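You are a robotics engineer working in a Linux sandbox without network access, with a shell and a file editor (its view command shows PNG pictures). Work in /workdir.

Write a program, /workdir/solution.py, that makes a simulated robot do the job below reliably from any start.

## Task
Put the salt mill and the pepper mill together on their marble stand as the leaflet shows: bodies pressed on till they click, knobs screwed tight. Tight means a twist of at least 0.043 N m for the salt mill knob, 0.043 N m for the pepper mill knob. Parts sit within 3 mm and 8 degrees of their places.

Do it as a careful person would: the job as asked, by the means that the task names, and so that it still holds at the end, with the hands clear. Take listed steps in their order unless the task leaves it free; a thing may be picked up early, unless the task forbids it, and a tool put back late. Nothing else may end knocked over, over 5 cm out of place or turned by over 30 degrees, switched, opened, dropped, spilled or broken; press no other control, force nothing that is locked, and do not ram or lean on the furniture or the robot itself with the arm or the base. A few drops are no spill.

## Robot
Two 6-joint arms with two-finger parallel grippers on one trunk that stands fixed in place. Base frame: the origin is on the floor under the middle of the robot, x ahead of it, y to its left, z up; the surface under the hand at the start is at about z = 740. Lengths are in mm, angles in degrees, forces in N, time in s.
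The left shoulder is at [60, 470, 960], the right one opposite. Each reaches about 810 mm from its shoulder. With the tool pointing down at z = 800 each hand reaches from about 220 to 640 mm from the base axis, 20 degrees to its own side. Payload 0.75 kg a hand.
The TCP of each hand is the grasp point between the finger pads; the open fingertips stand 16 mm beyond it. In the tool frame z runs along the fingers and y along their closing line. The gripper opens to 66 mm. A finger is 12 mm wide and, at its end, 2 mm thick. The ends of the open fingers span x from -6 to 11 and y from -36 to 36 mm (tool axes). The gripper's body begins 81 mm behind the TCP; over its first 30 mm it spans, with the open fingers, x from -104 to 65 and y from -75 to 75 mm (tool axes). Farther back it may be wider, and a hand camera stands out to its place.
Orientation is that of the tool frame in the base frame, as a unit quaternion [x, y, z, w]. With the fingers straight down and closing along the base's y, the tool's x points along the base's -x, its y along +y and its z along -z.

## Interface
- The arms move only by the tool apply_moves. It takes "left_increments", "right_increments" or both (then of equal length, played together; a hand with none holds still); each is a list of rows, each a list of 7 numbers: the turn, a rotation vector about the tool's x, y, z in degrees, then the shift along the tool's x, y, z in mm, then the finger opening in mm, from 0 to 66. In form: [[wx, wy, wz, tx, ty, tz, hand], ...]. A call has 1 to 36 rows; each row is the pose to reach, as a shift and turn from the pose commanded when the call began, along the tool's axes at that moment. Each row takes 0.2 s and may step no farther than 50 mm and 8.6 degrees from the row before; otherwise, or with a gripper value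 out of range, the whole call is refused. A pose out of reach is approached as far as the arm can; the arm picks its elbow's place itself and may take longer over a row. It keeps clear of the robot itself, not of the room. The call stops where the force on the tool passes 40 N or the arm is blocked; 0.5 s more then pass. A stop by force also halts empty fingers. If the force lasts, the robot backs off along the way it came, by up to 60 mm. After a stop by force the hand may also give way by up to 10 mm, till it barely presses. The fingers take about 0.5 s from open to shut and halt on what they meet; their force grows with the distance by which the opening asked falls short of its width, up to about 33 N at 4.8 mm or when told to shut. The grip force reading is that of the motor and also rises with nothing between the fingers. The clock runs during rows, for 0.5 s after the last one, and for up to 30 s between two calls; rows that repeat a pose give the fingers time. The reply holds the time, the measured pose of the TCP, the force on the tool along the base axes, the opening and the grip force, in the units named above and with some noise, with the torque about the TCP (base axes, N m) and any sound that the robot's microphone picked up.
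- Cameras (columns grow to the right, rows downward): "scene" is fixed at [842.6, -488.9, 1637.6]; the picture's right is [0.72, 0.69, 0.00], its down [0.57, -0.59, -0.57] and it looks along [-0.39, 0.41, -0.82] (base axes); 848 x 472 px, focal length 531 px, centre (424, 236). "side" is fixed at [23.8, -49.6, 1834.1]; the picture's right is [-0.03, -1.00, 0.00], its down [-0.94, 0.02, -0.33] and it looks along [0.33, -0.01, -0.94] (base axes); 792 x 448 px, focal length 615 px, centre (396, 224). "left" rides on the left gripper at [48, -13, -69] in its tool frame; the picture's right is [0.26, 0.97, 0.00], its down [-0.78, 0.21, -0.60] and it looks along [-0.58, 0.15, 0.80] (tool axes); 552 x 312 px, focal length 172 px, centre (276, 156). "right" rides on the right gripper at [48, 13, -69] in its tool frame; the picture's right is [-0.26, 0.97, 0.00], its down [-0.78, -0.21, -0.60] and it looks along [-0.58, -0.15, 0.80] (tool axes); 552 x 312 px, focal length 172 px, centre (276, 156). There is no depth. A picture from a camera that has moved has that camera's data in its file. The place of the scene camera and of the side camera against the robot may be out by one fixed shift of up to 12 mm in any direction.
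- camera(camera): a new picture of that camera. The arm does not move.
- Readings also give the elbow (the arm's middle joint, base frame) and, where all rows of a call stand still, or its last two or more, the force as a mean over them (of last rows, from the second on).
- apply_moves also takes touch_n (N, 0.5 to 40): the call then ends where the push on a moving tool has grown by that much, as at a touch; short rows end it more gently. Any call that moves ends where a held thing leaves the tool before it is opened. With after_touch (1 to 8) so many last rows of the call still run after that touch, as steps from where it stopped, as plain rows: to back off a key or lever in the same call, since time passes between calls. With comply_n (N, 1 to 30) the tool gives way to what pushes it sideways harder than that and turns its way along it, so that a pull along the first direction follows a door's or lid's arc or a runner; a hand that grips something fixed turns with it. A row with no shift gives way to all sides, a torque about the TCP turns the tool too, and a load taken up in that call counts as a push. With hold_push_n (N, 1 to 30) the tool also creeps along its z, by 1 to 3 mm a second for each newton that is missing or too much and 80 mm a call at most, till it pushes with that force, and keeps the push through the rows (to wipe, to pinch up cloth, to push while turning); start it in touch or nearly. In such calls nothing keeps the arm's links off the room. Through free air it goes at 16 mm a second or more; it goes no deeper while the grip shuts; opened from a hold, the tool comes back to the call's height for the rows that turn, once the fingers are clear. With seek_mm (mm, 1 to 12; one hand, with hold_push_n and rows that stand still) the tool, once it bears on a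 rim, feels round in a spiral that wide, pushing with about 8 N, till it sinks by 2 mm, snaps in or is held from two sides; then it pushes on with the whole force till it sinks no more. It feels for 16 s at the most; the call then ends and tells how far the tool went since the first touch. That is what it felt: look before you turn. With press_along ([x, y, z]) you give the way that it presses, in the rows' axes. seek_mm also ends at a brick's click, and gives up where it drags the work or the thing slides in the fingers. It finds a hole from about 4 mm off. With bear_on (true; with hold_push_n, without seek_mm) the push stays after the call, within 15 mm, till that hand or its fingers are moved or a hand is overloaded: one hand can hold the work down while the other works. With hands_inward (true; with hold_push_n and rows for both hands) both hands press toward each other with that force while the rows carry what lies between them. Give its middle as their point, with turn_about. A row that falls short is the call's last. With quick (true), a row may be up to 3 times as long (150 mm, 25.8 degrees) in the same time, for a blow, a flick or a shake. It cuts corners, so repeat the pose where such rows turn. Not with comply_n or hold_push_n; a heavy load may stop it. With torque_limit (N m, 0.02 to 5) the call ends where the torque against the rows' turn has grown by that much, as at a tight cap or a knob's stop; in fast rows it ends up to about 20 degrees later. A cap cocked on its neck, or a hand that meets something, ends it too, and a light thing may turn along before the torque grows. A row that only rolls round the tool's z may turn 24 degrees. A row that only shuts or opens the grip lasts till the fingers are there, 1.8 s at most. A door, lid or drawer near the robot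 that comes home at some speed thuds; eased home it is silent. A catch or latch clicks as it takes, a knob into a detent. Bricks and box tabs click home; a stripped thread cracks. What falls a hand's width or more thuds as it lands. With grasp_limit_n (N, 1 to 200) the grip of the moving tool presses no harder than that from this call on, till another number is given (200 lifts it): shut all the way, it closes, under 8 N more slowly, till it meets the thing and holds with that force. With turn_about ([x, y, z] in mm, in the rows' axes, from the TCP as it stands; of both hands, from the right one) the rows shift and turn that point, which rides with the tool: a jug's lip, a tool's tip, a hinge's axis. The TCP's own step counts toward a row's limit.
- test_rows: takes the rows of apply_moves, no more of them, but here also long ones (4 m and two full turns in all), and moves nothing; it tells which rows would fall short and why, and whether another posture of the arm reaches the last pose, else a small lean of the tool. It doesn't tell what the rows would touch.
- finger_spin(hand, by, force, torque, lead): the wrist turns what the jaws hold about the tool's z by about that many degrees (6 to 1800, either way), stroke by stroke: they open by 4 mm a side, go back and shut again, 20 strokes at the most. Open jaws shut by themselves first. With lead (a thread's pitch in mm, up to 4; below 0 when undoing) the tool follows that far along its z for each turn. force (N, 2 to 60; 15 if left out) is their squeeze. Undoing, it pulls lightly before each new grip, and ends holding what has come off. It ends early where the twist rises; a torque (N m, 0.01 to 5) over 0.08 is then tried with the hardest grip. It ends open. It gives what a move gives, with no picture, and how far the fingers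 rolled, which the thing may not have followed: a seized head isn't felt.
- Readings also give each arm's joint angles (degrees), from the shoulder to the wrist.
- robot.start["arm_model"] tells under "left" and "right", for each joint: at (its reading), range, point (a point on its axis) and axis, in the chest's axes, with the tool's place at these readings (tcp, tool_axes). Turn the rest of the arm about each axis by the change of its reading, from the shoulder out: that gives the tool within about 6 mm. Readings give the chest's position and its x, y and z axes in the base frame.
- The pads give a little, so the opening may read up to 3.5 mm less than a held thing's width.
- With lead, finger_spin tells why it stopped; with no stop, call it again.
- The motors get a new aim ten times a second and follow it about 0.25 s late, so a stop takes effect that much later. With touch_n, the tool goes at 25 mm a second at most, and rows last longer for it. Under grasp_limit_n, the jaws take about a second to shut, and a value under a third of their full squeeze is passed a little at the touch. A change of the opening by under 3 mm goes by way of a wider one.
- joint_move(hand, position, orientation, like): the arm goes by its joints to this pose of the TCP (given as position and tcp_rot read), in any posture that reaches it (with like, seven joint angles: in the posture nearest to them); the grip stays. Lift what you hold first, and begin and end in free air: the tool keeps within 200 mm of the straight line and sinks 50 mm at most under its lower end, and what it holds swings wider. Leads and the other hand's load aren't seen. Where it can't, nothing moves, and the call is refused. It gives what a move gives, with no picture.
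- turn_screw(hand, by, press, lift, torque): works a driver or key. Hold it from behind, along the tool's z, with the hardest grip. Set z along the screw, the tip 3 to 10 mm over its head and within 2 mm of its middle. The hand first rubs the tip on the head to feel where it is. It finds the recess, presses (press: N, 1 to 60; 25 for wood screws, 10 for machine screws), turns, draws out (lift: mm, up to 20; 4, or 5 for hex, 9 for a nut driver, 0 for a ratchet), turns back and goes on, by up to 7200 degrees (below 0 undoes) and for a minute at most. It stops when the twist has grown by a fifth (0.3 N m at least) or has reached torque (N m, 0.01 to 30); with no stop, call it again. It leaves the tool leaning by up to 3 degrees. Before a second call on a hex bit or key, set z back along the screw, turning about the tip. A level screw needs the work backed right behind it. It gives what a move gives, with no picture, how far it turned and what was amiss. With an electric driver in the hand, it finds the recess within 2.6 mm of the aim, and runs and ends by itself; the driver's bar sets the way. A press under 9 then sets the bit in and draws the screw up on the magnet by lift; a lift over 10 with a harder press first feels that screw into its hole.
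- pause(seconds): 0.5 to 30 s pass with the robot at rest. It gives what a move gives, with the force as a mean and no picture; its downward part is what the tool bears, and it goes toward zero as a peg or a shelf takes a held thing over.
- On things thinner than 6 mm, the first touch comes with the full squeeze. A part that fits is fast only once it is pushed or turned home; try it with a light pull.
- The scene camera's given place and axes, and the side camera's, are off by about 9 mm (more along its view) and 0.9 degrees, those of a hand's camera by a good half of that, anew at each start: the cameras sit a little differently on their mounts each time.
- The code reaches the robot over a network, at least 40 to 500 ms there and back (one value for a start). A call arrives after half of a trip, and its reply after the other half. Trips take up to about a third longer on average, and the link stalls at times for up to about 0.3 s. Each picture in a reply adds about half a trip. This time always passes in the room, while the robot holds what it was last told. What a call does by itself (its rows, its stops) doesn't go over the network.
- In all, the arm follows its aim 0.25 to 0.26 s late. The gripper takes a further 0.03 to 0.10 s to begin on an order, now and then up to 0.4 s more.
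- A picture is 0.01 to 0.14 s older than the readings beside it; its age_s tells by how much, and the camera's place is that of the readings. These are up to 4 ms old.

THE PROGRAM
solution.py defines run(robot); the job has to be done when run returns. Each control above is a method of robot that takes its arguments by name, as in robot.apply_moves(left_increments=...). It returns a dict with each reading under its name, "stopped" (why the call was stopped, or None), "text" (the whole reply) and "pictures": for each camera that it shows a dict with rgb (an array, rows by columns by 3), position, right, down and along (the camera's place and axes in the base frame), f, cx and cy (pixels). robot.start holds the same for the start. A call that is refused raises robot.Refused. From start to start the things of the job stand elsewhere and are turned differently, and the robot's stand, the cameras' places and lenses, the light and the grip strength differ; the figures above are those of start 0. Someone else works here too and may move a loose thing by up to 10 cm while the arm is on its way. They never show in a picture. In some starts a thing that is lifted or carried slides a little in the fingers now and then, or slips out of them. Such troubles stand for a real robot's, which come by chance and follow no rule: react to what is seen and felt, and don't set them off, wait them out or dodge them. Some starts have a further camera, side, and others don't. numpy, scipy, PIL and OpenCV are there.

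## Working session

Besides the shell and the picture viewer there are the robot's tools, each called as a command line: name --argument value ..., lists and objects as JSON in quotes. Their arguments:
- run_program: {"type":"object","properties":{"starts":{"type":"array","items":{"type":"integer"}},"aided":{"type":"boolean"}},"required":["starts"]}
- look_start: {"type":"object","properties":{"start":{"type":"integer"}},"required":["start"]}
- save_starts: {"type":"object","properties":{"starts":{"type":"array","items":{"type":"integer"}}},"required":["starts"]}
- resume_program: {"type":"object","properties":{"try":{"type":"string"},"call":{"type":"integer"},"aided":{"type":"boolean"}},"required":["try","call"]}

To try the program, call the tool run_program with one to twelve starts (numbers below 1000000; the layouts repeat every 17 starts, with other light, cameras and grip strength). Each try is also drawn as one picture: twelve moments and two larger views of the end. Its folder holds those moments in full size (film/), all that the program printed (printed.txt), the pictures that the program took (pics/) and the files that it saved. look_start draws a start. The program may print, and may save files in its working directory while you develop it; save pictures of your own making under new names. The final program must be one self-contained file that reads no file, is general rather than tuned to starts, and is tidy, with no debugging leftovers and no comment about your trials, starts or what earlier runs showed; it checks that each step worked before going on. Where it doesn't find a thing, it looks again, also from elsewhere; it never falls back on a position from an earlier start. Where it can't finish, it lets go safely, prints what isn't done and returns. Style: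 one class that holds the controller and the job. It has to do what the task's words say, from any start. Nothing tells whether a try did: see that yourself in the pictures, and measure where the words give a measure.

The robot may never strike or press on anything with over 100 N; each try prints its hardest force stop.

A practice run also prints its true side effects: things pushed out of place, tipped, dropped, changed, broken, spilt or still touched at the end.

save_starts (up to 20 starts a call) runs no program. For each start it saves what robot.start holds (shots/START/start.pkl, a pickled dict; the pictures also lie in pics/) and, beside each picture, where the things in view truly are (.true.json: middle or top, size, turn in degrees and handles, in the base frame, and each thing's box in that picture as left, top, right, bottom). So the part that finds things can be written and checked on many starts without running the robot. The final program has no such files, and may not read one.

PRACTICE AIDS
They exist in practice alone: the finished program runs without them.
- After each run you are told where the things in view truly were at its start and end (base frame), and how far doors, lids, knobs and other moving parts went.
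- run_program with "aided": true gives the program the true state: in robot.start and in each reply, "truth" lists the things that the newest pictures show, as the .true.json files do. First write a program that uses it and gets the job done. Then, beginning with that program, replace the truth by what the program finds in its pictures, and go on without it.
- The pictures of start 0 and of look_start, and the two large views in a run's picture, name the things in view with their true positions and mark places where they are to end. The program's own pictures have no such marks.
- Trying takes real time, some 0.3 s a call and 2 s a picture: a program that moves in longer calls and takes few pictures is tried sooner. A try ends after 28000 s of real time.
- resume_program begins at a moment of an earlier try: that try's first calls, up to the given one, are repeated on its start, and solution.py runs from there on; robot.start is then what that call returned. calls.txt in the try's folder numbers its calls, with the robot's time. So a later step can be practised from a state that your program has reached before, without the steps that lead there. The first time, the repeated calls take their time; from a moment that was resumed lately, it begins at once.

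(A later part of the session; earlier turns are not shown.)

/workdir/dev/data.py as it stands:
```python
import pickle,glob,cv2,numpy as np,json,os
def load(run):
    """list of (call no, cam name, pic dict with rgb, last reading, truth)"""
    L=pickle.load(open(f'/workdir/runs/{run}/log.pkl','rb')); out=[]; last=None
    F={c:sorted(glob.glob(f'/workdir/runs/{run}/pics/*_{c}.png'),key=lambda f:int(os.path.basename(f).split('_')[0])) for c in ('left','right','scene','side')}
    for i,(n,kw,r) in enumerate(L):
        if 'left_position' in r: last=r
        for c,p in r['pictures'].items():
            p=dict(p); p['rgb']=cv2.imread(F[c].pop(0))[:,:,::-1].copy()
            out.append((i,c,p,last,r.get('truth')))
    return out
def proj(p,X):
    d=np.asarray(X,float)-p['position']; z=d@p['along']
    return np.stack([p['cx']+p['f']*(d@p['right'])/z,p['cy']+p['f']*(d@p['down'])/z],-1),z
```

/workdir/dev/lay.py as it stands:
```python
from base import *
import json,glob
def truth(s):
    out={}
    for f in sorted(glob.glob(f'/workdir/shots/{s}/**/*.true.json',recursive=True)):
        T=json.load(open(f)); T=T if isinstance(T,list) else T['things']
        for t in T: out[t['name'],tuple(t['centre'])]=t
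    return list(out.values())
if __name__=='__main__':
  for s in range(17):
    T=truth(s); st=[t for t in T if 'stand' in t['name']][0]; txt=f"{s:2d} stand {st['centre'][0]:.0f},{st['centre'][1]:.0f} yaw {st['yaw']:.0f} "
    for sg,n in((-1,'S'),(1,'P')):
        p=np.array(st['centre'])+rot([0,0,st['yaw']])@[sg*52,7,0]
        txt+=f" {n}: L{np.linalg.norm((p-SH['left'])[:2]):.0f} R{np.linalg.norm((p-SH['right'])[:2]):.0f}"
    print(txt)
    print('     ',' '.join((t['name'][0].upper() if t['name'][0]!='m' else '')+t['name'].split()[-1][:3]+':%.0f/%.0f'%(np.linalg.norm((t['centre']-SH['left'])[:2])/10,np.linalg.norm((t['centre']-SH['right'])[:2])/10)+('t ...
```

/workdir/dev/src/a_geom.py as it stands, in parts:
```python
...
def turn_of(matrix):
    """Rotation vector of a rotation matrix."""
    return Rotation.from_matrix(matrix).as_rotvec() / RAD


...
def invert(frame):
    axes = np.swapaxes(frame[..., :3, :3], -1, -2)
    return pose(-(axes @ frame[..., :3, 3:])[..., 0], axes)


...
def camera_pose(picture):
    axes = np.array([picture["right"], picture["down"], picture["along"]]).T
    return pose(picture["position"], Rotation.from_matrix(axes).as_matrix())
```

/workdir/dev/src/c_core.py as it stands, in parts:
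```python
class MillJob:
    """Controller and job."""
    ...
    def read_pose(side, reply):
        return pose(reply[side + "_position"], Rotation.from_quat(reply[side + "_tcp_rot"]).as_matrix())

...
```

```bash
cd /workdir/dev; python - <<'E'
from jl import *
L=pickle.load(open('/workdir/runs/030_start0/log.pkl','rb'))
seen=set()
for n,(name,kw,r) in enumerate(L):
    if name not in seen: seen.add(name); print(n,name,[k for k in r if not k.startswith('right')],list(r['pictures']))
last=None
for n,(name,kw,r) in enumerate(L):
    if name=='camera' and n>150 and n<260:
        s=kw['camera']; P=r['pictures'][s]; c=camera_pose(P); t=MillJob.read_pose(s,last)
        m=invert(MillJob.read_pose(s,L[0][2]))@camera_pose(L[0][2]['pictures'][s])
        e=c@invert(m)
        print(n,s[0],L[n-1][0][:5],e[:3,3]-t[:3,3],turn_of(e[:3,:3]@t[:3,:3].T),P.get('age_s'))
    elif name!='camera': last=r
E
sed -n 1,200p /workdir/runs/030_start0/trace.txt | cut -c1-420
```

```text
0 start ['stopped', 'time_s', 'left_position', 'left_tcp_rot', 'left_wrist_force', 'left_moment', 'left_grip_width', 'left_finger_force', 'left_joint angles', 'left_elbow', 'chest position', 'chest axes', 'truth', 'arm_model', 'pictures'] ['scene', 'right', 'left', 'side']
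1 joint_move ['stopped', 'time_s', 'left_position', 'left_tcp_rot', 'left_wrist_force', 'left_moment', 'left_grip_width', 'left_finger_force', 'left_joint angles', 'left_elbow', 'chest position', 'chest axes', 'truth', 'pictures'] []
3 apply_moves ['stopped', 'time_s', 'left_position', 'left_tcp_rot', 'left_wrist_force', 'left_mean force', 'left_moment', 'left_grip_width', 'left_finger_force', 'left_joint angles', 'left_elbow', "left joints allow a turn about the tool's z of", 'chest position', 'chest axes', 'truth', 'pictures'] []
5 camera ['stopped', 'taken', 'truth', 'pictures'] ['left']
151 r camer [-0.51  0.01  0.58] [-0.08 -0.13 -0.2 ] 0.096
153 l apply [-0.84  1.07 -0.32] [ 0.01  0.02 -0.15] 0.114
154 r camer [-0.51  0.11  0.53] [-0.1  -0.11 -0.2 ] 0.109
158 l apply [-0.92  1.3  -0.43] [-0.   -0.01 -0.11] 0.104
159 r camer [-0.21  0.03  0.84] [-0.04 -0.13 -0.15] 0.099
163 l apply [-0.78  1.12 -0.87] [-0.05  0.06 -0.21] 0.104
164 r camer [-0.2  -0.05  0.72] [-0.05 -0.22 -0.13] 0.089
165 l camer [-0.77  1.22 -0.88] [-0.04  0.07 -0.21] 0.114
166 r camer [-0.2  -0.05  0.71] [-0.05 -0.22 -0.13] 0.113
170 r joint [-0.38 -0.36  0.12] [ 0.01 -0.1   0.13] 0.113
172 r apply [-1.1  -1.   -0.21] [ 0.06 -0.04  0.02] 0.103
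174 r apply [-0.88 -0.62 -0.1 ] [ 0.03 -0.05  0.08] 0.117
182 r apply [-0.74 -0.83  0.26] [ 0.   -0.11  0.02] 0.101
188 r joint [ 0.18 -1.58  0.08] [ 0.02 -0.07  0.04] 0.118
189 l camer [-0.53  0.9  -0.62] [-0.09 -0.03 -0.17] 0.1
191 r apply [ 0.28 -1.59  0.34] [-0.06 -0.06  0.03] 0.118
192 l camer [-0.84  1.1  -0.47] [-0.02  0.07 -0.14] 0.1
195 r apply [ 0.44 -1.65 -0.5 ] [ 0.04 -0.04  0.09] 0.118
196 l camer [-0.84  1.1  -0.51] [-0.06  0.06 -0.15] 0.113
198 r apply [ 0.21 -1.42  0.05] [ 0.03 -0.15  0.01] 0.098
199 l camer [-0.45  0.9  -0.77] [-0.08  0.04 -0.15] 0.093
201 r apply [ 0.26 -1.46  0.04] [ 0.04 -0.05  0.  ] 0.112
202 l camer [-0.45  0.9  -0.74] [-0.02 -0.02 -0.11] 0.093
204 r apply [ 0.16 -1.53  0.13] [ 0.07 -0.1   0.  ] 0.092
205 l camer [-0.36  1.   -0.72] [-0.01  0.08 -0.27] 0.117
207 r apply [ 0.43 -1.1   0.03] [ 0.03 -0.07  0.02] 0.092
208 l camer [-0.36  1.   -0.7 ] [-0.04 -0.03 -0.11] 0.094
210 r apply [ 0.41 -1.21 -0.07] [ 0.02 -0.06  0.02] 0.089
211 l camer [-0.56  1.2  -0.59] [-0.06 -0.03 -0.12] 0.114
213 r apply [ 0.38 -1.23  0.04] [ 0.01 -0.04  0.02] 0.109
214 l camer [-0.46  1.2  -0.68] [-0.07 -0.04 -0.12] 0.11
218 r apply [ 0.41 -1.38 -0.04] [ 0.04 -0.07  0.06] 0.095
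219 l camer [-0.47  1.2  -0.65] [-0.08 -0.04 -0.12] 0.087
223 r apply [-0.05 -1.75 -0.18] [-0.02 -0.03 -0.02] 0.106
224 l camer [-0.78  1.2  -0.43] [-0.11 -0.01 -0.13] 0.088
225 r camer [-0.17 -1.75 -0.18] [-0.02 -0.02 -0.02] 0.116
226 l camer [-0.78  1.2  -0.53] [-0.11 -0.01 -0.13] 0.098
232 l joint [ 0.14  1.22 -0.48] [-0.11 -0.24 -0.23] 0.112
234 l apply [-0.43  1.29 -0.89] [-0.06  0.02 -0.12] 0.095
236 l apply [-0.37  1.47 -1.26] [ 0.1   0.06 -0.13] 0.119
244 l apply [-0.3   1.28 -0.56] [-0.03  0.01 -0.1 ] 0.106
248 l joint [-0.79  1.17 -0.56] [-0.1   0.01 -0.1 ] 0.096
249 r camer [-0.59 -0.3   0.29] [-0.15 -0.18 -0.2 ] 0.088
251 l apply [-0.51  0.65 -0.42] [-0.09 -0.08 -0.12] 0.1
252 r camer [-0.49 -0.28  0.33] [-0.18 -0.15 -0.19] 0.091
255 l apply [-0.78  0.92 -0.53] [-0.05 -0.05 -0.05] 0.113
256 r camer [-0.2  -0.35  0.42] [-0.07 -0.03 -0.06] 0.115
258 l apply [-0.7   0.83 -0.46] [-0.06  0.05 -0.09] 0.117
259 r camer [-0.2  -0.34  0.39] [-0.09 -0.01 -0.06] 0.098
   2 take_stock [t4 r2 c0]
  70  identify [t57 r45 c2]
  70   found Ssha0.30 Psha0.30 Sfoo0.46 Pfoo0.42 Ptop0.48 Stop0.20 Sbus0.34 Pbus0.28 Pbod0.47 Sbod0.42 Skno0.31 Pkno0.27 Prin0.44 Srin0.43 Sspr0.35 Pspr0.24 missing []
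  70   close_looks Sshaft 
  70     . view
  72     . view
  75   close_looks Pshaft 
  75     . view
  77     . view
  80   close_looks Stop 
  80     . view
  82     . view
  85   close_looks Pbush 
  85     . view
  87     . view
  90   close_looks Sknob 
  90     . view
  92     . view
  95   close_looks Pknob 
  95     . view
  97     . view
 103   close_looks Pspring 
 103     . view
 105     . view
 109   lose Sshaft 
 109   lose Pshaft 
 109   lose Stop 
 109   lose Pbush 
 109   lose Sknob 
 109   lose Pknob 
 109   lose Pspring 
 109   found Ssha0.33 Psha0.35 Stop0.11 Pbus0.33 Pkno0.39 Skno0.29 Pspr0.27 missing []
 109 fit foot salt [t143 r130 c43]
 109   . plan l t35 o66 c1.4
 109  pick Sfoot [t143 r132 c44]
 120    . l:Sfoo0.65 l:Sspr0.51 l:Skno0.40 l:Sfoo0.49 l:Sfoo0.50 w52.9
 123   . l:Sfoo0.57
 123  insert left Sfoot [t171 r145 c44]
 126    . view
 129    . l:stan0.29 l:Sfoo0.50 r:stan0.38 r:Sfoo0.35 => [-1.53  2.79] h30.9 l0.7 T[428 -83 797]/0 
 132    . >23.0:25.4(2.3,F3) l:stan0.26 l:Sfoo0.49 r:stan0.37 r:Sfoo0.43 => [ 0.18 -1.39] h25.4 l0.5 T[430 -87 791]/1 
 133   . >13.0:17.5(2.6,F4)
 133   thread Sfoot 5 stand 0.50 
 136     . >7.5:10.3(2.7,F3) l:stan0.23 l:Sfoo0.52 r:stan0.38 r:Sfoo0.47 => [ 1.01 -0.34] h9.9 l0.7 T[431 -86 775]/1 
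 139     . >8.5:6.1(0.4,F2) l:stan0.20 l:Sfoo0.47 r:stan0.40 r:Sfoo0.44 => [-0.84  1.24] h5.8 l0.4 T[430 -84 771]/1 
 142     . >7.0:5.6(0.6,F3) l:stan0.25 l:Sfoo0.44 r:stan0.42 r:Sfoo0.45 => [-0.71  0.23] h5.4 l0.3 T[430 -85 770]/1 
 145     . >7.0:6.0(2.1,F2) l:stan0.19 l:Sfoo0.47 r:stan0.42 r:Sfoo0.46 => [-2.22 -0.47] h5.7 l0.7 T[428 -86 771]/1 
 148     . >7.0:6.4(0.9,F3) l:stan0.22 l:Sfoo0.42 r:stan0.41 r:Sfoo0.44 => [-0.65 -0.02] h5.6 l0.7 T[430 -85 771]/1 
 151     . >7.0:7.2(2.1,F4) l:stan0.28 l:Sfoo0.51 r:stan0.42 r:Sfoo0.52 => [ 0.6  -0.93] h6.9 l1.3 T[432 -86 772]/2 
 154     . >7.0:7.6(3.0,F4) l:stan0.25 l:Sfoo0.52 r:stan0.40 r:Sfoo0.46 => [ 1.02 -1.36] h7.1 l1.5 T[432 -86 772]/2 
 159     . >7.1:6.0(2.4,F5) >3.2:5.4(1.4,F4) >0.3:4.4(1.7,F6) l:stan0.24 l:Sfoo0.42 r:stan0.42 r:Sfoo0.43 => [-0.64 -0.64] h4.2 l1.0 T[430 -86 769]/2 
 162   inspect Sfoot stand 
 164     . l:stan0.30 l:Sfoo0.63 r:stan0.42 r:Sfoo0.34 => [0.18 0.14] h1.0 l0.4 T[430 -86 767]/0 
 166     . l:stan0.35 l:Sfoo0.58 r:stan0.41 r:Sfoo0.35 => [0.3 0.1] h1.0 l0.4 T[430 -86 767]/0 
 168 fit foot pepper [t204 r180 c47]
 168   . plan r t-25 o66 c0.6
 168  pick Pfoot [t204 r182 c48]
 179    . r:Pfoo0.53 r:Pfoo0.67 r:Pfoo0.63 w53.1
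 182   . r:Pfoo0.59
 182  insert right Pfoot [t219 r192 c49]
 184    . view
 189    . r:stan0.39 r:Pfoo0.56 l:stan0.25 l:Pfoo0.34 => [2.88 1.56] h38.3 l0.9 T[534 -62 804]/1 
 192    . >23.0:26.5(3.6,F4) r:stan0.43 r:Pfoo0.56 l:stan0.23 l:Pfoo0.41 => [1.33 2.16] h26.7 l0.4 T[533 -61 793]/0 
 193   . >13.0:14.5(1.1,F2)
 193   thread Pfoot 5 stand 0.50 
 196     . >7.5:8.1(0.7,F4) r:stan0.43 r:Pfoo0.51 l:stan0.26 l:Pfoo0.36 => [-0.15 -0.91] h8.2 l1.1 T[531 -64 774]/1 
 199     . >8.2:8.8(1.2,F3) r:stan0.46 r:Pfoo0.54 l:stan0.33 l:Pfoo0.36 => [ 0.72 -0.29] h8.5 l0.5 T[532 -64 774]/1 
 202     . >8.5:8.5(1.4,F4) r:stan0.46 r:Pfoo0.54 l:stan0.33 l:Pfoo0.35 => [ 0.84 -0.16] h8.5 l0.4 T[532 -64 774]/1 
 205     . >8.5:8.6(2.1,F4) r:stan0.44 r:Pfoo0.53 l:stan0.34 l:Pfoo0.36 => [1.25 0.49] h8.8 l0.2 T[533 -63 775]/1 
 208     . >8.5:7.9(1.9,F3) r:stan0.45 r:Pfoo0.53 l:stan0.35 l:Pfoo0.40 => [1.14 0.6 ] h8.0 l0.4 T[533 -63 774]/1 
 211     . >8.0:7.9(1.9,F2) r:stan0.46 r:Pfoo0.53 l:stan0.35 l:Pfoo0.37 => [1.1  0.57] h7.9 l0.4 T[533 -63 774]/1 
 214     . >7.9:7.7(1.7,F2) r:stan0.45 r:Pfoo0.53 l:stan0.34 l:Pfoo0.34 => [0.98 0.46] h7.6 l0.4 T[533 -63 774]/1 
 219     . >7.6:7.6(1.6,F2) >3.9:3.7(1.1,F3) >0.3:1.5(1.7,F6) r:stan0.39 r:Pfoo0.49 l:stan0.34 l:Pfoo0.44 => [-0.18  0.53] h1.4 l0.7 T[532 -63 767]/1 
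 222   inspect Pfoot stand 
 224     . r:stan0.33 r:Pfoo0.55 l:stan0.32 l:Pfoo0.32 => [-0.62 -0.23] h1.5 l1.3 T[532 -64 767]/0 
 226     . r:stan0.35 r:Pfoo0.54 l:stan0.34 l:Pfoo0.30 => [-0.61 -0.1 ] h1.6 l1.1 T[532 -64 767]/0 
 229 fit shaft salt [t255 r230 c52]
 229   . plan l t35 o30 c0.3
 229  pick Sshaft [t255 r233 c53]
 241    . l:Ssha0.33 l:Sspr0.66 l:Skno0.61 l:Ssha0.38 l:Ssha0.37 w4.9
 244   . l:Ssha0.17
 244  insert left Sshaft [t271 r244 c54]
 246    . view
 249    . l:stan0.44 l:Sfoo0.37 l:Ssha0.17 r:stan0.34 r:Sfoo0.44 r:Ssha0.14 => [ 2.65 -0.47] h38.9 l0.7 T[432 -87 875]/3 
 252    . >27.5:30.4(3.9,F1) l:stan0.39 l:Sfoo0.37 l:Ssha0.25 r:stan0.36 r:Sfoo0.45 r:Ssha0.23 => [3.29 0.07] h29.6 l0.5 T[434 -87 867]/2 T[431 -86 767]/0
 253   . >17.5:25.8(7.4,F4)
 253   thread Sshaft 9.50 foot 0.30 
 256     . >12.0:8.8(1.8,F1) l:stan0.42 l:Sfoo0.37 l:Ssha0.23 r:stan0.37 r:Sfoo0.45 r:Ssha0.30 => [-0.29  2.28] h8.6 l1.2 T[432 -86 845]/1 T[431 -86 767]/0
 259     . >11.5:8.9(1.0,F3) l:stan0.42 l:Sfoo0.42 l:Ssha0.24 r:stan0.37 r:Sfoo0.47 r:Ssha0.28 => [-1.11  1.7 ] h8.4 l1.3 T[431 -86 845]/1 T[431 -86 767]/0
 262     . >11.5:8.4(1.2,F3) l:stan0.44 l:Sfoo0.42 l:Ssha0.18 r:stan0.37 r:Sfoo0.48 r:Ssha0.27 => [-1.38  1.81] h8.1 l1.4 T[431 -86 845]/1 T[431 -86 767]/0
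 265     . >11.5:7.5(1.7,F2) l:stan0.43 l:Sfoo0.43 l:Ssha0.22 r:stan0.37 r:Sfoo0.45 r:Ssha0.23 => [-1.68  2.22] h7.0 l1.4 T[430 -86 844]/1 T[431 -86 767]/0
 268     . >11.5:6.7(2.2,F2) l:stan0.43 l:Sfoo0.40 l:Ssha0.21 r:stan0.40 r:Sfoo0.46 r:Ssha0.27 => [-1.43  2.97] h6.2 l1.4 T[430 -86 843]/1 T[430 -86 767]/0
 271     . >11.5:6.5(2.1,F1) l:stan0.44 l:Sfoo0.43 l:Ssha0.20 r:stan0.40 r:Sfoo0.48 r:Ssha0.31 => [1.06 0.21] h7.6 l1.2 T[430 -86 843]/1 T[430 -86 767]/0
 274     . >11.5:6.7(1.7,F-2) l:stan0.42 l:Sfoo0.32 l:Ssha0.18 r:stan0.38 r:Sfoo0.42 r:Ssha0.29 => [-1.55  2.25] h6.4 l0.5 T[428 -84 842]/2 T[430 -86 767]/0
 278     . >11.5:6.8(1.6,F-1) >2.5:8.0(0.8,F2) l:stan0.44 l:Sfoo0.26 l:Ssha0.24 r:stan0.30 r:Sfoo0.42 r:Ssha0.23 => [-0.88  0.26] h7.4 l0.4 T[429 -86 843]/2 T[430 -87 767]/0
 282     . >14.5:10.9(2.7,F0) >12.0:12.4(0.5,F2) l:stan0.45 l:Sfoo0.27 l:Ssha0.19 r:stan0.38 r:Sfoo0.34 r:Ssha0.29 => [-0.5   1.34] h12.0 l0.5 T[430 -86 847]/1 T[430 -87 767]/0
 285     . >12.0:14.0(3.5,F2) l:stan0.41 l:Sfoo0.22 l:Ssha0.14 r:stan0.35 r:Sfoo0.37 r:Ssha0.26 => [ 0.38 -2.53] h13.6 l0.5 T[430 -88 849]/2 T[430 -87 767]/0
 288     . >13.0:13.2(2.7,F0) l:stan0.43 l:Sfoo0.26 l:Ssha0.13 r:stan0.37 r:Sfoo0.39 r:Ssha0.23 => [-1.86 -1.73] h12.6 l0.7 T[429 -88 848]/2 T[430 -87 767]/0
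 291     . >12.6:12.1(2.9,F1) l:stan0.45 l:Sfoo0.26 l:Ssha0.22 r:stan0.36 r:Sfoo0.38 r:Ssha0.24 => [-3.04 -0.46] h11.6 l0.8 T[428 -87 847]/1 T[430 -87 767]/0
 294     . >11.6:12.8(2.8,F2) l:stan0.45 l:Sfoo0.25 l:Ssha0.14 r:stan0.36 r:Sfoo0.38 r:Ssha0.25 => [-1.1  -1.75] h12.5 l0.6 T[430 -88 848]/2 T[430 -87 767]/0
 297     . >12.5:11.2(1.9,F2) l:stan0.45 l:Sfoo0.24 l:Ssha0.15 r:stan0.37 r:Sfoo0.40 r:Ssha0.30 => [-1.16 -1.02] h10.8 l0.5 T[430 -87 846]/2 T[430 -87 767]/0
 300     . >11.5:9.3(0.8,F1) l:stan0.46 l:Sfoo0.27 l:Ssha0.13 r:stan0.35 r:Sfoo0.44 r:Ssha0.23 => [-1.26  0.24] h8.9 l0.3 T[430 -86 844]/1 T[430 -87 767]/0
 305     . >11.5:9.3(0.6,F-0) >5.9:10.4(3.0,F3) >2.5:10.6(3.9,F5) l:stan0.43 l:Sfoo0.32 l:Ssha0.13 r:stan0.35 r:Sfoo0.37 r:Ssha0.23 => [ 3.08 -1.2 ] h10.0 l0.5 T[433 -88 845]/2 T[431 -87 767]/0
 309     . >14.5:7.9(0.7,F1) >12.0:13.0(3.6,F0) l:stan0.44 l:Sfoo0.35 l:Ssha0.18 r:stan0.37 r:Sfoo0.41 r:Ssha0.25 => [2.34 2.86] h12.7 l1.2 T[433 -86 848]/1 T[430 -87 767]/0
 312     . >12.7:14.8(4.2,F2) l:stan0.45 l:Sfoo0.28 l:Ssha0.20 r:stan0.36 r:Sfoo0.43 r:Ssha0.26 => [ 3.41 -1.04] h14.4 l0.2 T[434 -88 850]/1 T[430 -87 767]/0
 315     . >13.0:14.5(4.0,F1) l:stan0.45 l:Sfoo0.31 l:Ssha0.13 r:stan0.36 r:Sfoo0.44 r:Ssha0.23 => [ 3.31 -0.76] h14.1 l0.2 T[434 -88 849]/1 T[430 -87 767]/0
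 318     . >13.0:14.1(3.9,F2) l:stan0.44 l:Sfoo0.28 l:Ssha0.27 r:stan0.36 r:Sfoo0.40 r:Ssha0.20 => [ 2.52 -1.9 ] h13.7 l0.1 T[433 -89 849]/1 T[430 -87 767]/0
 321     . >13.0:13.6(4.0,F2) l:stan0.45 l:Sfoo0.28 l:Ssha0.25 r:stan0.35 r:Sfoo0.42 r:Ssha0.27 => [ 2.35 -1.75] h13.3 l0.1 T[433 -89 849]/1 T[430 -87 767]/0
 324     . >13.0:12.1(1.8,F0) l:stan0.46 l:Sfoo0.34 l:Ssha0.17 r:stan0.36 r:Sfoo0.39 r:Ssha0.24 => [1.12 0.23] h11.6 l0.7 T[432 -88 847]/1 T[430 -87 767]/0
 327     . >11.6:12.3(1.5,F1) l:stan0.44 l:Sfoo0.32 l:Ssha0.15 r:stan0.37 r:Sfoo0.39 r:Ssha0.25 => [ 0.83 -0.03] h11.8 l0.7 T[432 -88 847]/1 T[430 -87 767]/0
 332     . >8.7:10.7(0.4,F2) >5.6:8.2(1.0,F4) >2.5:3.0(0.6,F1) l:stan0.42 l:Sfoo0.36 l:Ssha0.18 r:stan0.38 r:Sfoo0.40 r:Ssha0.26 => [0.02 0.34] h2.7 l1.1 T[431 -88 838]/1 T[431 -87 767]/0
 335   inspect Sshaft foot 
 337     . l:stan0.49 l:Sfoo0.47 l:Ssha0.23 r:stan0.35 r:Sfoo0.44 r:Ssha0.31 => [2.01 0.37] h3.1 l3.2 T[431 -88 837]/0 T[430 -87 767]/0
 339     . l:stan0.46 l:Sfoo0.35 l:Ssha0.31 r:stan0.35 r:Sfoo0.43 r:Ssha0.34 => [ 0.44 -1.33] h3.0 l0.4 T[431 -88 837]/0 T[430 -87 767]/0
 341 fit shaft pepper [t328 r306 c60]
 341   . plan r t25 o30 c0.1
 341  pick Pshaft [t328 r308 c62]
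 354    . r:Psha0.28 r:Pbus0.52 r:Pkno0.33 r:Pspr0.46 r:Psha0.20 r:Psha0.15 w5.0
 357   . r:Psha0.35
 357  insert right Pshaft [t345 r318 c62]
 359    . view
 363    . r:stan0.56 r:Pfoo0.34 r:Psha0.30 l:stan0.27 l:Pfoo0.39 l:Psha0.33 => [0.88 0.74] h38.3 l1.2 T[533 -62 874]/2 T[532 -64 767]/0
 366    . >27.5:30.9(3.6,F-0) r:stan0.61 r:Pfoo0.36 r:Psha0.24 l:stan0.27 l:Pfoo0.39 l:Psha0.34 => [0.15 1.63] h31.2 l2.3 T[534 -61 867]/2 T[532 -64 767]/0
 367   . >17.5:20.3(2.6,F2)
 367   thread Pshaft 9.50 foot 0.30 
 370     . >12.0:11.9(0.1,F0) r:stan0.44 r:Pfoo0.40 r:Psha0.28 l:stan0.26 l:Pfoo0.35 l:Psha0.40 => [-0.36 -1.42] h12.7 l3.9 T[534 -62 847]/3 T[532 -64 767]/0
 373     . >12.7:13.2(3.4,F4) r:stan0.15 r:Pfoo0.37 r:Psha0.14 l:stan0.27 l:Pfoo0.34 l:Psha0.40 => [2.39 1.19] h13.3 l3.0 T[536 -60 848]/2 T[532 -64 767]/0
 376     . >13.0:11.5(1.4,F-0) r:stan0.31 r:Pfoo0.41 r:Psha0.25 l:stan0.25 l:Pfoo0.34 l:Psha0.42 => [-1.25 -0.64] h12.1 l3.8 T[534 -61 847]/3 T[532 -64 767]/0
 379     . >12.1:11.7(0.9,F2) r:stan0.31 r:Pfoo0.42 r:Psha0.22 l:stan0.25 l:Pfoo0.34 l:Psha0.43 => [-0.88 -0.4 ] h12.1 l3.7 T[534 -61 847]/3 T[532 -64 767]/0
 382     . >12.1:11.6(1.0,F-0) r:stan0.31 r:Pfoo0.43 r:Psha0.21 l:stan0.26 l:Pfoo0.34 l:Psha0.41 => [-0.83 -0.45] h12.1 l3.8 T[534 -61 847]/3 T[532 -64 767]/0
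 385     . >12.1:11.6(0.8,F-0) r:stan0.32 r:Pfoo0.43 r:Psha0.16 l:stan0.26 l:Pfoo0.34 l:Psha0.41 => [-0.63 -0.47] h12.0 l3.8 T[534 -61 847]/3 T[532 -64 767]/0
 388     . >12.0:11.6(0.6,F0) r:stan0.31 r:Pfoo0.44 r:Psha0.18 l:stan0.25 l:Pfoo0.32 l:Psha0.44 => [-0.54 -0.39] h12.0 l3.8 T[534 -61 847]/3 T[532 -64 767]/0
 394     . >12.0:11.6(0.6,F1) >8.6:11.9(1.3,F3) >5.5:10.5(2.9,F4) >2.5:10.5(3.0,F7) r:stan0.33 r:Pfoo0.44 r:Psha0.17 l:stan0.25 l:Pfoo0.34 l:Psha0.44 => [1.89 2.39] h9.0 l2.7 T[537 -59 845]/3 T[532 -64 767]/0
 398     . >14.5:15.2(1.0,F-5) >12.0:15.1(1.2,F-7) r:stan0.30 r:Pfoo0.41 r:Psha0.20 l:stan0.25 l:Pfoo0.37 l:Psha0.32 => [-0.99 -0.93] h15.8 l3.4 T[534 -62 852]/3 T[532 -64 767]/0
 401     . >13.0:15.9(1.2,F-5) r:stan0.41 r:Pfoo0.42 r:Psha0.24 l:stan0.26 l:Pfoo0.39 l:Psha0.35 => [-1.02 -0.85] h16.6 l3.5 T[534 -61 853]/3 T[532 -64 767]/0
 404     . >13.0:17.2(2.3,F4) r:stan0.38 r:Pfoo0.39 r:Psha0.20 l:stan0.26 l:Pfoo0.38 l:Psha0.40 => [1.49 1.46] h17.6 l2.9 T[536 -60 853]/2 T[532 -64 767]/0
 407     . >13.0:16.8(3.1,F4) r:stan0.33 r:Pfoo0.43 r:Psha0.22 l:stan0.25 l:Pfoo0.37 l:Psha0.41 => [2.14 1.64] h17.2 l2.9 T[536 -59 853]/2 T[532 -64 767]/0
 410     . >13.0:10.3(0.2,F-1) r:stan0.36 r:Pfoo0.42 r:Psha0.21 l:stan0.25 l:Pfoo0.36 l:Psha0.42 => [ 0.35 -0.27] h10.3 l3.6 T[535 -61 846]/3 T[532 -64 767]/0
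 413     . >11.5:8.8(1.5,F-0) r:stan0.27 r:Pfoo0.43 r:Psha0.19 l:stan0.25 l:Pfoo0.36 l:Psha0.43 => [-1.59  0.08] h9.2 l3.7 T[534 -61 845]/3 T[532 -64 767]/0
 416     . >11.5:8.7(0.8,F-1) r:stan0.32 r:Pfoo0.43 r:Psha0.18 l:stan0.26 l:Pfoo0.36 l:Psha0.41 => [-1.03  0.67] h8.8 l3.6 T[534 -60 845]/3 T[532 -64 767]/0
 421     . >11.5:8.6(0.4,F1) >5.5:8.7(1.3,F3) >2.5:8.8(2.2,F3) r:stan0.29 r:Pfoo0.40 r:Psha0.19 l:stan0.26 l:Pfoo0.36 l:Psha0.43 => [1.45 1.18] h8.8 l3.0 T[536 -59 845]/3 T[532 -64 767]/0
 425     . >14.5:10.9(0.7,F-7) >12.0:12.5(0.5,F-6) r:stan0.26 r:Pfoo0.38 r:Psha0.23 l:stan0.27 l:Pfoo0.35 l:Psha0.33 => [0.23 0.24] h13.3 l3.4 T[534 -60 850]/3 T[532 -64 767]/0
 428     . >13.0:13.1(0.9,F-4) r:stan0.48 r:Pfoo0.43 r:Psha0.22 l:stan0.28 l:Pfoo0.36 l:Psha0.34 => [0.7  0.31] h13.9 l3.3 T[535 -60 850]/3 T[532 -64 767]/0
 431     . >13.0:14.0(1.2,F-4) r:stan0.50 r:Pfoo0.44 r:Psha0.17 l:stan0.27 l:Pfoo0.37 l:Psha0.35 => [ 0.92 -0.09] h14.5 l3.4 T[535 -60 851]/3 T[532 -64 767]/0
 434     . >13.0:14.6(2.1,F-3) r:stan0.60 r:Pfoo0.34 r:Psha0.23 l:stan0.26 l:Pfoo0.39 l:Psha0.38 => [1.66 0.46] h15.2 l3.2 T[535 -59 850]/2 T[532 -64 767]/0
 437     . >13.0:14.8(1.1,F-5) r:stan0.27 r:Pfoo0.40 r:Psha0.24 l:stan0.25 l:Pfoo0.36 l:Psha0.36 => [0.96 0.08] h15.5 l3.4 T[535 -60 850]/3 T[532 -64 767]/0
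 440     . >13.0:15.4(2.6,F-4) r:stan0.26 r:Pfoo0.38 r:Psha0.19 l:stan0.25 l:Pfoo0.38 l:Psha0.38 => [2.24 0.77] h16.0 l3.0 T[536 -59 851]/2 T[532 -64 767]/0
 443     . >13.0:15.2(1.0,F-5) r:stan0.48 r:Pfoo0.35 r:Psha0.17 l:stan0.25 l:Pfoo0.36 l:Psha0.39 => [0.21 0.75] h15.8 l3.3 T[535 -59 851]/3 T[532 -64 767]/0
 448     . >13.0:16.3(1.1,F-3) >12.9:13.7(0.7,F-1) >9.4:14.5(3.1,F2) r:stan0.41 r:Pfoo0.39 r:Psha0.19 l:stan0.25 l:Pfoo0.37 l:Psha0.41 => [3.32 0.61] h14.8 l3.0 T[536 -59 850]/2 T[532 -64 767]/0
 452     . >14.5:14.4(4.2,F1) >12.0:14.1(3.8,F0) r:stan0.35 r:Pfoo0.41 r:Psha0.20 l:stan0.26 l:Pfoo0.36 l:Psha0.40 => [3.08 1.58] h14.7 l2.8 T[536 -58 849]/2 T[532 -64 767]/0
 455     . >13.0:14.0(3.7,F-2) r:stan0.44 r:Pfoo0.39 r:Psha0.20 l:stan0.25 l:Pfoo0.37 l:Psha0.43 => [2.17 2.6 ] h14.6 l2.7 T[536 -58 849]/3 T[532 -64 767]/0
 458     . >13.0:14.3(3.2,F-0) r:stan0.27 r:Pfoo0.41 r:Psha0.18 l:stan0.25 l:Pfoo0.35 l:Psha0.40 => [1.36 2.97] h14.8 l2.6 T[536 -58 849]/3 T[532 -64 767]/0
 461     . >13.0:14.4(3.4,F-2) r:stan0.28 r:Pfoo0.34 r:Psha0.20 l:stan0.25 l:Pfoo0.36 l:Psha0.40 => [3.18 0.33] h14.4 l3.0 T[536 -59 849]/2 T[532 -64 767]/0
 464     . >13.0:13.5(2.7,F1) r:stan0.51 r:Pfoo0.38 r:Psha0.23 l:stan0.24 l:Pfoo0.37 l:Psha0.44 => [1.64 1.41] h13.9 l2.9 T[536 -59 849]/3 T[532 -64 767]/0
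 467     . >13.0:13.2(2.0,F-1) r:stan0.40 r:Pfoo0.38 r:Psha0.20 l:stan0.24 l:Pfoo0.36 l:Psha0.42 => [1.18 0.82] h13.6 l3.1 T[535 -59 849]/3 T[532 -64 767]/0
 470     . >13.0:13.2(0.7,F-3) r:stan0.36 r:Pfoo0.35 r:Psha0.14 l:stan0.24 l:Pfoo0.37 l:Psha0.41 => [ 0.13 -0.71] h13.5 l3.4 T[535 -61 848]/3 T[532 -64 767]/0
 476     . >13.0:14.2(2.2,F-1) >10.3:14.5(3.4,F2) >6.4:10.2(2.9,F2) >2.5:10.1(4.4,F2) r:stan0.29 r:Pfoo0.40 r:Psha0.18 l:stan0.24 l:Pfoo0.32 l:Psha0.47 => [4.45 1.53] h8.9 l2.6 T[538 -59 845]/3 T[532 -64 767]/0
 480     . >14.5:11.7(2.6,F-6) >12.0:13.6(2.4,F-6) r:stan0.40 r:Pfoo0.43 r:Psha0.17 l:stan0.24 l:Pfoo0.35 l:Psha0.33 => [ 0.01 -1.87] h14.2 l3.7 T[535 -61 851]/4 T[532 -64 767]/0
 483     . >13.0:14.4(1.6,F-6) r:stan0.38 r:Pfoo0.36 r:Psha0.26 l:stan0.23 l:Pfoo0.31 l:Psha0.37 => [-1.49 -0.26] h15.8 l3.8 T[534 -59 851]/4 T[532 -64 767]/0
 486     . >13.0:11.1(1.7,F-3) r:stan0.44 r:Pfoo0.37 r:Psha0.25 l:stan0.24 l:Pfoo0.31 l:Psha0.42 => [-1.98 -1.13] h10.5 l3.9 T[533 -60 846]/3 T[532 -64 767]/0
 489     . >11.5:10.8(1.6,F-5) r:stan0.29 r:Pfoo0.38 r:Psha0.20 l:stan0.24 l:Pfoo0.32 l:Psha0.43 => [-1.22 -1.14] h11.0 l3.9 T[534 -59 847]/3 T[532 -64 767]/0
 492     . >11.5:11.4(0.5,F-3) r:stan0.22 r:Pfoo0.35 r:Psha0.08 l:stan0.24 l:Pfoo0.33 l:Psha0.49 => [-0.24 -0.21] h11.9 l3.6 T[534 -59 847]/3 T[532 -64 767]/0
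 495     . >11.9:11.8(0.9,F-6) r:stan0.31 r:Pfoo0.34 r:Psha0.10 l:stan0.24 l:Pfoo0.34 l:Psha0.46 => [0.47 0.63] h12.5 l3.4 T[535 -58 848]/3 T[532 -64 767]/0
 498     . >12.5:9.7(3.0,F-4) r:stan0.39 r:Pfoo0.35 r:Psha0.08 l:stan0.24 l:Pfoo0.33 l:Psha0.39 => [-3.23  0.26] h9.4 l3.7 T[532 -59 846]/4 T[532 -64 767]/0
 504     . >11.5:12.7(0.7,F-4) >9.3:9.6(0.8,F-3) >5.9:9.0(1.1,F-1) >2.5:8.9(2.4,F0) r:stan0.48 r:Pfoo0.39 r:Psha0.14 l:stan0.27 l:Pfoo0.35 l:Psha0.43 => [1.92 0.79] h8.9 l1.7 T[534 -59 845]/2 T[532 -64 767]/0
 508     . >14.5:14.1(0.3,F-4) >12.0:13.2(1.1,F-4) r:stan0.47 r:Pfoo0.35 r:Psha0.11 l:stan0.25 l:Pfoo0.34 l:Psha0.32 => [-0.57 -1.96] h14.4 l1.9 T[531 -61 850]/2 T[532 -64 767]/0
 511     . >13.0:11.9(1.6,F-4) r:stan0.42 r:Pfoo0.37 r:Psha0.13 l:stan0.26 l:Pfoo0.35 l:Psha0.40 => [-0.61 -1.49] h12.4 l1.3 T[532 -62 848]/2 T[532 -64 767]/0
 514     . >12.4:12.8(0.6,F-4) r:stan0.27 r:Pfoo0.42 r:Psha0.10 l:stan0.25 l:Pfoo0.36 l:Psha0.43 => [-0.33  0.63] h13.3 l1.0 T[532 -61 849]/3 T[532 -64 767]/0
 517     . >13.0:9.9(0.8,F-3) r:stan0.42 r:Pfoo0.41 r:Psha0.13 l:stan0.24 l:Pfoo0.39 l:Psha0.35 => [-1.51 -1.28] h9.5 l1.1 T[531 -62 845]/3 T[532 -64 767]/0
 520     . >11.5:13.1(1.1,F-4) r:stan0.28 r:Pfoo0.41 r:Psha0.10 l:stan0.24 l:Pfoo0.38 l:Psha0.39 => [-0.55  1.07] h14.2 l0.6 T[531 -60 850]/3 T[532 -64 767]/0
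 523     . >13.0:10.5(2.5,F-5) r:stan0.40 r:Pfoo0.38 r:Psha0.14 l:stan0.25 l:Pfoo0.38 l:Psha0.36 => [-1.57 -2.69] h11.1 l0.8 T[530 -63 846]/2 T[532 -64 767]/0
 526     . >11.5:11.7(2.3,F-5) r:stan0.43 r:Pfoo0.38 r:Psha0.10 l:stan0.25 l:Pfoo0.40 l:Psha0.40 => [ 0.9  -2.74] h12.1 l0.7 T[532 -63 848]/2 T[532 -64 767]/0
 532     . >12.1:12.1(2.7,F-6) >8.9:12.9(2.0,F-3) >5.7:9.7(3.3,F-2) >2.5:9.5(4.1,F-0) r:stan0.46 r:Pfoo0.46 r:Psha0.11 l:stan0.25 l:Pfoo0.35 l:Psha0.36 => [2.37 3.28] h8.5 l1.6 T[532 -59 845]/3 T[532 -64 767]/0
 536     . >14.5:15.1(0.4,F-5) >12.0:14.6(1.8,F-4) r:stan0.53 r:Pfoo0.41 r:Psha0.10 l:stan0.25 l:Pfoo0.37 l:Psha0.37 => [1.   0.62] h15.1 l1.7 T[530 -61 850]/3 T[532 -64 767]/0
 539     . >13.0:12.5(0.2,F-4) r:stan0.38 r:Pfoo0.43 r:Psha0.12 l:stan0.25 l:Pfoo0.38 l:Psha0.33 => [-0.38 -1.01] h13.1 l1.5 T[529 -62 849]/3 T[532 -64 767]/0
 542     . >13.0:12.7(0.5,F-4) r:stan0.33 r:Pfoo0.39 r:Psha0.09 l:stan0.25 l:Pfoo0.38 l:Psha0.32 => [ 0.93 -0.14] h13.5 l2.0 T[530 -61 849]/3 T[532 -64 767]/0
 545     . >13.0:12.4(1.0,F-4) r:stan0.50 r:Pfoo0.41 r:Psha0.14 l:stan0.25 l:Pfoo0.39 l:Psha0.35 => [ 0.01 -1.35] h12.8 l1.8 T[529 -62 849]/3 T[532 -64 767]/0
 548     . >12.8:12.6(1.2,F-3) r:stan0.36 r:Pfoo0.45 r:Psha0.09 l:stan0.25 l:Pfoo0.41 l:Psha0.37 => [-1.14 -0.35] h13.1 l1.7 T[528 -62 849]/3 T[532 -64 767]/0
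 551     . >13.0:12.9(1.2,F-4) r:stan0.39 r:Pfoo0.42 r:Psha0.12 l:stan0.25 l:Pfoo0.39 l:Psha0.32 => [-0.28 -1.45] h13.3 l1.7 T[529 -62 849]/3 T[532 -64 767]/0
 554     . >13.0:13.2(1.4,F-4) r:stan0.43 r:Pfoo0.41 r:Psha0.08 l:stan0.27 l:Pfoo0.38 l:Psha0.33 => [-0.27 -2.04] h13.5 l1.6 T[529 -62 849]/3 T[532 -64 767]/0
 560     . >13.0:13.5(1.4,F-4) >9.8:13.3(0.2,F-3) >6.2:9.1(2.3,F7) >2.5:9.2(2.0,F5) r:stan0.55 r:Pfoo0.41 r:Psha0.11 l:stan0.25 l:Pfoo0.36 l:Psha0.30 => [ 2.02 -0.69] h9.5 l2.4 T[530 -62 845]/4 T[532 -64 767]/0
 564     . >14.5:17.3(2.6,F-5) >12.0:16.5(2.0,F3) r:stan0.49 r:Pfoo0.39 r:Psha0.09 l:stan0.26 l:Pfoo0.38 l:Psha0.25 => [ 1.5 -0.5] h16.8 l2.5 T[529 -62 853]/4 T[532 -64 767]/0
 567     . >13.0:14.3(1.0,F1) r:stan0.51 r:Pfoo0.42 r:Psha0.11 l:stan0.26 l:Pfoo0.38 l:Psha0.30 => [ 0.63 -1.03] h15.2 l2.3 T[529 -62 851]/4 T[532 -64 767]/0
 570     . >13.0:14.9(3.2,F2) r:stan0.51 r:Pfoo0.38 r:Psha0.11 l:stan0.27 l:Pfoo0.35 l:Psha0.33 => [ 2.35 -2.17] h15.2 l2.5 T[530 -63 851]/4 T[532 -64 767]/0
 573     . >13.0:14.3(3.3,F2) r:stan0.56 r:Pfoo0.38 r:Psha0.10 l:stan0.26 l:Pfoo0.37 l:Psha0.31 => [ 2.44 -2.39] h15.0 l2.5 T[530 -63 851]/4 T[532 -64 767]/0
 576     . >13.0:14.5(1.3,F2) r:stan0.62 r:Pfoo0.44 r:Psha0.10 l:stan0.26 l:Pfoo0.39 l:Psha0.30 => [1.11 0.19] h15.0 l2.6 T[529 -61 851]/4 T[532 -64 767]/0
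 579     . >13.0:14.5(1.7,F2) r:stan0.56 r:Pfoo0.41 r:Psha0.09 l:stan0.26 l:Pfoo0.36 l:Psha0.30 => [1.42 0.58] h15.0 l2.8 T[529 -61 851]/4 T[532 -64 767]/0
 582     . >13.0:14.2(1.6,F2) r:stan0.59 r:Pfoo0.41 r:Psha0.10 l:stan0.28 l:Pfoo0.37 l:Psha0.31 => [1.48 0.5 ] h14.7 l2.7 T[529 -61 850]/4 T[532 -64 767]/0
 588     . >13.0:14.2(1.8,F2) >10.3:10.9(0.7,F3) >6.4:9.3(0.8,F3) >2.5:9.1(1.6,F7) r:stan0.56 r:Pfoo0.40 r:Psha0.12 l:stan0.27 l:Pfoo0.37 l:Psha0.28 => [1.14 0.17] h9.7 l2.5 T[529 -61 845]/3 T[532 -64 767]/0
 592     . >14.5:12.0(2.1,F-7) >12.0:16.5(1.8,F-4) r:stan0.43 r:Pfoo0.41 r:Psha0.08 l:stan0.27 l:Pfoo0.40 l:Psha0.26 => [1.47 0.54] h16.8 l2.8 T[529 -61 852]/3 T[532 -64 767]/0
 595     . >13.0:15.3(2.9,F-3) r:stan0.51 r:Pfoo0.41 r:Psha0.07 l:stan0.27 l:Pfoo0.39 l:Psha0.31 => [ 1.03 -0.04] h15.6 l1.9 T[529 -61 851]/4 T[532 -64 767]/0
 598     . >13.0:14.0(1.1,F-3) r:stan0.45 r:Pfoo0.39 r:Psha0.08 l:stan0.27 l:Pfoo0.38 l:Psha0.28 => [ 1.13 -0.15] h14.5 l2.0 T[530 -61 850]/4 T[532 -64 767]/0
 601     . >13.0:11.8(0.1,F-3) r:stan0.48 r:Pfoo0.40 r:Psha0.13 l:stan0.28 l:Pfoo0.38 l:Psha0.32 => [ 0.38 -0.07] h12.1 l2.3 T[529 -61 848]/4 T[532 -64 767]/0
 604     . >12.1:11.6(1.5,F-3) r:stan0.50 r:Pfoo0.43 r:Psha0.08 l:stan0.27 l:Pfoo0.39 l:Psha0.33 => [ 1.25 -0.99] h12.3 l2.3 T[529 -62 848]/4 T[532 -64 767]/0
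 607     . >12.3:12.1(1.7,F-3) r:stan0.58 r:Pfoo0.42 r:Psha0.09 l:stan0.27 l:Pfoo0.39 l:Psha0.31 => [ 1.52 -0.85] h12.7 l2.3 T[530 -62 849]/4 T[532 -64 767]/0
 610     . >12.7:12.6(1.5,F-3) r:stan0.52 r:Pfoo0.38 r:Psha0.10 l:stan0.27 l:Pfoo0.38 l:Psha0.30 => [1.88 0.18] h13.2 l2.8 T[530 -61 849]/4 T[532 -64 767]/0
 615     . >13.0:11.0(0.5,F-4) >6.8:9.8(2.3,F-2) >2.5:8.7(4.8,F10) r:stan0.58 r:Pfoo0.42 r:Psha0.16 l:stan0.27 l:Pfoo0.34 l:Psha0.31 => [2.99 2.31] h7.9 l3.4 T[531 -60 845]/4 T[532 -64 767]/0
 619     . >14.5:10.0(0.7,F-6) >12.0:10.6(0.5,F-6) r:stan0.42 r:Pfoo0.42 r:Psha0.08 l:stan0.27 l:Pfoo0.37 l:Psha0.33 => [ 0.05 -0.67] h11.9 l2.8 T[527 -61 848]/4 T[532 -64 767]/0
 622     . >11.9:12.0(0.7,F-4) r:stan0.52 r:Pfoo0.39 r:Psha0.07 l:stan0.28 l:Pfoo0.35 l:Psha0.33 => [0.54 0.52] h12.8 l3.2 T[527 -60 849]/4 T[532 -64 767]/0
 625     . >12.8:13.3(2.5,F-4) r:stan0.39 r:Pfoo0.39 r:Psha0.11 l:stan0.30 l:Pfoo0.34 l:Psha0.31 => [1.49 2.3 ] h13.8 l3.7 T[528 -60 850]/5 T[532 -64 767]/0
```

```bash
cd /workdir/dev; cat off.py view.py | head -80; ls; ls /workdir/runs/030_start0/pics | sed -n '60,70p'; ls /workdir/runs/030_start0/pics | wc -l
```

```text
import glob,pickle,sys,time
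exec(compile(''.join(open(f).read() for f in sorted(glob.glob('/workdir/dev/src/*.py'))),'mill','exec'))
from data import load
from view import sheet
import lay
np.set_printoptions(precision=2,suppress=True,linewidth=200)
RUNS={s:f'028_start{s+17}' if s<9 else f'029_start{s+17}' for s in range(17)}
class Fake:
    def camera(s,camera): return {'pictures':{camera:s.p}}
def setup(run,cls=None):
    D=load(run); r=Fake(); r.start=dict(D[0][3]); r.start['pictures']={c:p for i,c,p,l,T in D if i==0}
    j=(cls or MillJob)(r); views=[]; TT={}
    for i,c,p,l,T in D:
        for t in T or []: TT[t['name'],tuple(t['centre'])]=t
        if i==0 or l[c+'_grip_width']<60: continue
        j.read(l); r.p=p; views.append(j.picture(j.arms[c=='right']))
    j.truth=list(TT.values()); return j,views
def draw(j,v,things=None,scale=1.5,cam=None):
    im=cv2.resize((255*(v.rgb[:,:,::-1]/255.)**.7).astype(np.uint8),None,fx=scale,fy=scale,interpolation=cv2.INTER_CUBIC)
    for t in things or j.things:
        loc=invert(v.camera if cam is None else cam)@j.frame(t)
        if apply(loc,t.form.middle)[2]<20: continue
        e=edges_of(v,t.form,loc); e=keep(e,in_sight(v,e.pixels,apply(loc,t.form.middle)[2])) if cam is None else j.visible(v,t.form,loc,t)
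        for u in e.pixels: cv2.circle(im,tuple(np.round(((u+.5)*scale-.5)*8).astype(int)),6,(0,255,0),-1,cv2.LINE_AA,3)
    return im
import sys,glob,cv2,numpy as np,os
def sheet(files,out,cols=3,scale=1.0,crop=None):
    ims=[]
    for f in files:
        im=cv2.imread(f) if isinstance(f,str) else f
        if crop: im=im[crop[1]:crop[3],crop[0]:crop[2]]
        if scale!=1: im=cv2.resize(im,None,fx=scale,fy=scale,interpolation=cv2.INTER_CUBIC)
        im=im.copy()
        if isinstance(f,str): cv2.putText(im,os.path.basename(f)[:-4],(4,14),0,.5,(0,255,0),1)
        ims.append(im)
    H=max(i.shape[0] for i in ims);W=max(i.shape[1] for i in ims)
    ims=[cv2.copyMakeBorder(i,0,H-i.shape[0],0,W-i.shape[1],0) for i in ims]
    while len(ims)%cols: ims.append(ims[0]*0)
    cv2.imwrite(out,np.vstack([np.hstack(ims[i:i+cols]) for i in range(0,len(ims),cols)]))
__pycache__
ba.pkl
ba.py
base.py
build.py
cal.pkl
crops.py
crops2.py
data.py
em.py
exp.py
fing.pkl
fing.py
fing2.pkl
fitlag.py
jl.py
kid.py
lay.py
off.py
ov.py
pnp.py
prep.py
sid.py
src
stop2.py
t10.py
t11.py
t12.py
t13.py
t14.py
t15.py
t16.py
t17.py
t18.py
t19.py
t20.py
t21.py
t22.py
t23.py
t24.py
t25.py
t26.py
t27.py
t28.py
t29.py
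t3.py
t4.py
t5.py
t6.py
t7.py
t8.py
t9.py
t_fing.py
t_fing2.py
t_kin.py
tr.py
trace.py
view.py
vis0.py
wrap.py
x1.py
091_right.png
095_left.json
095_left.png
098_left.json
098_left.png
102_right.json
102_right.png
104_right.json
104_right.png
108_left.json
108_left.png
846
```

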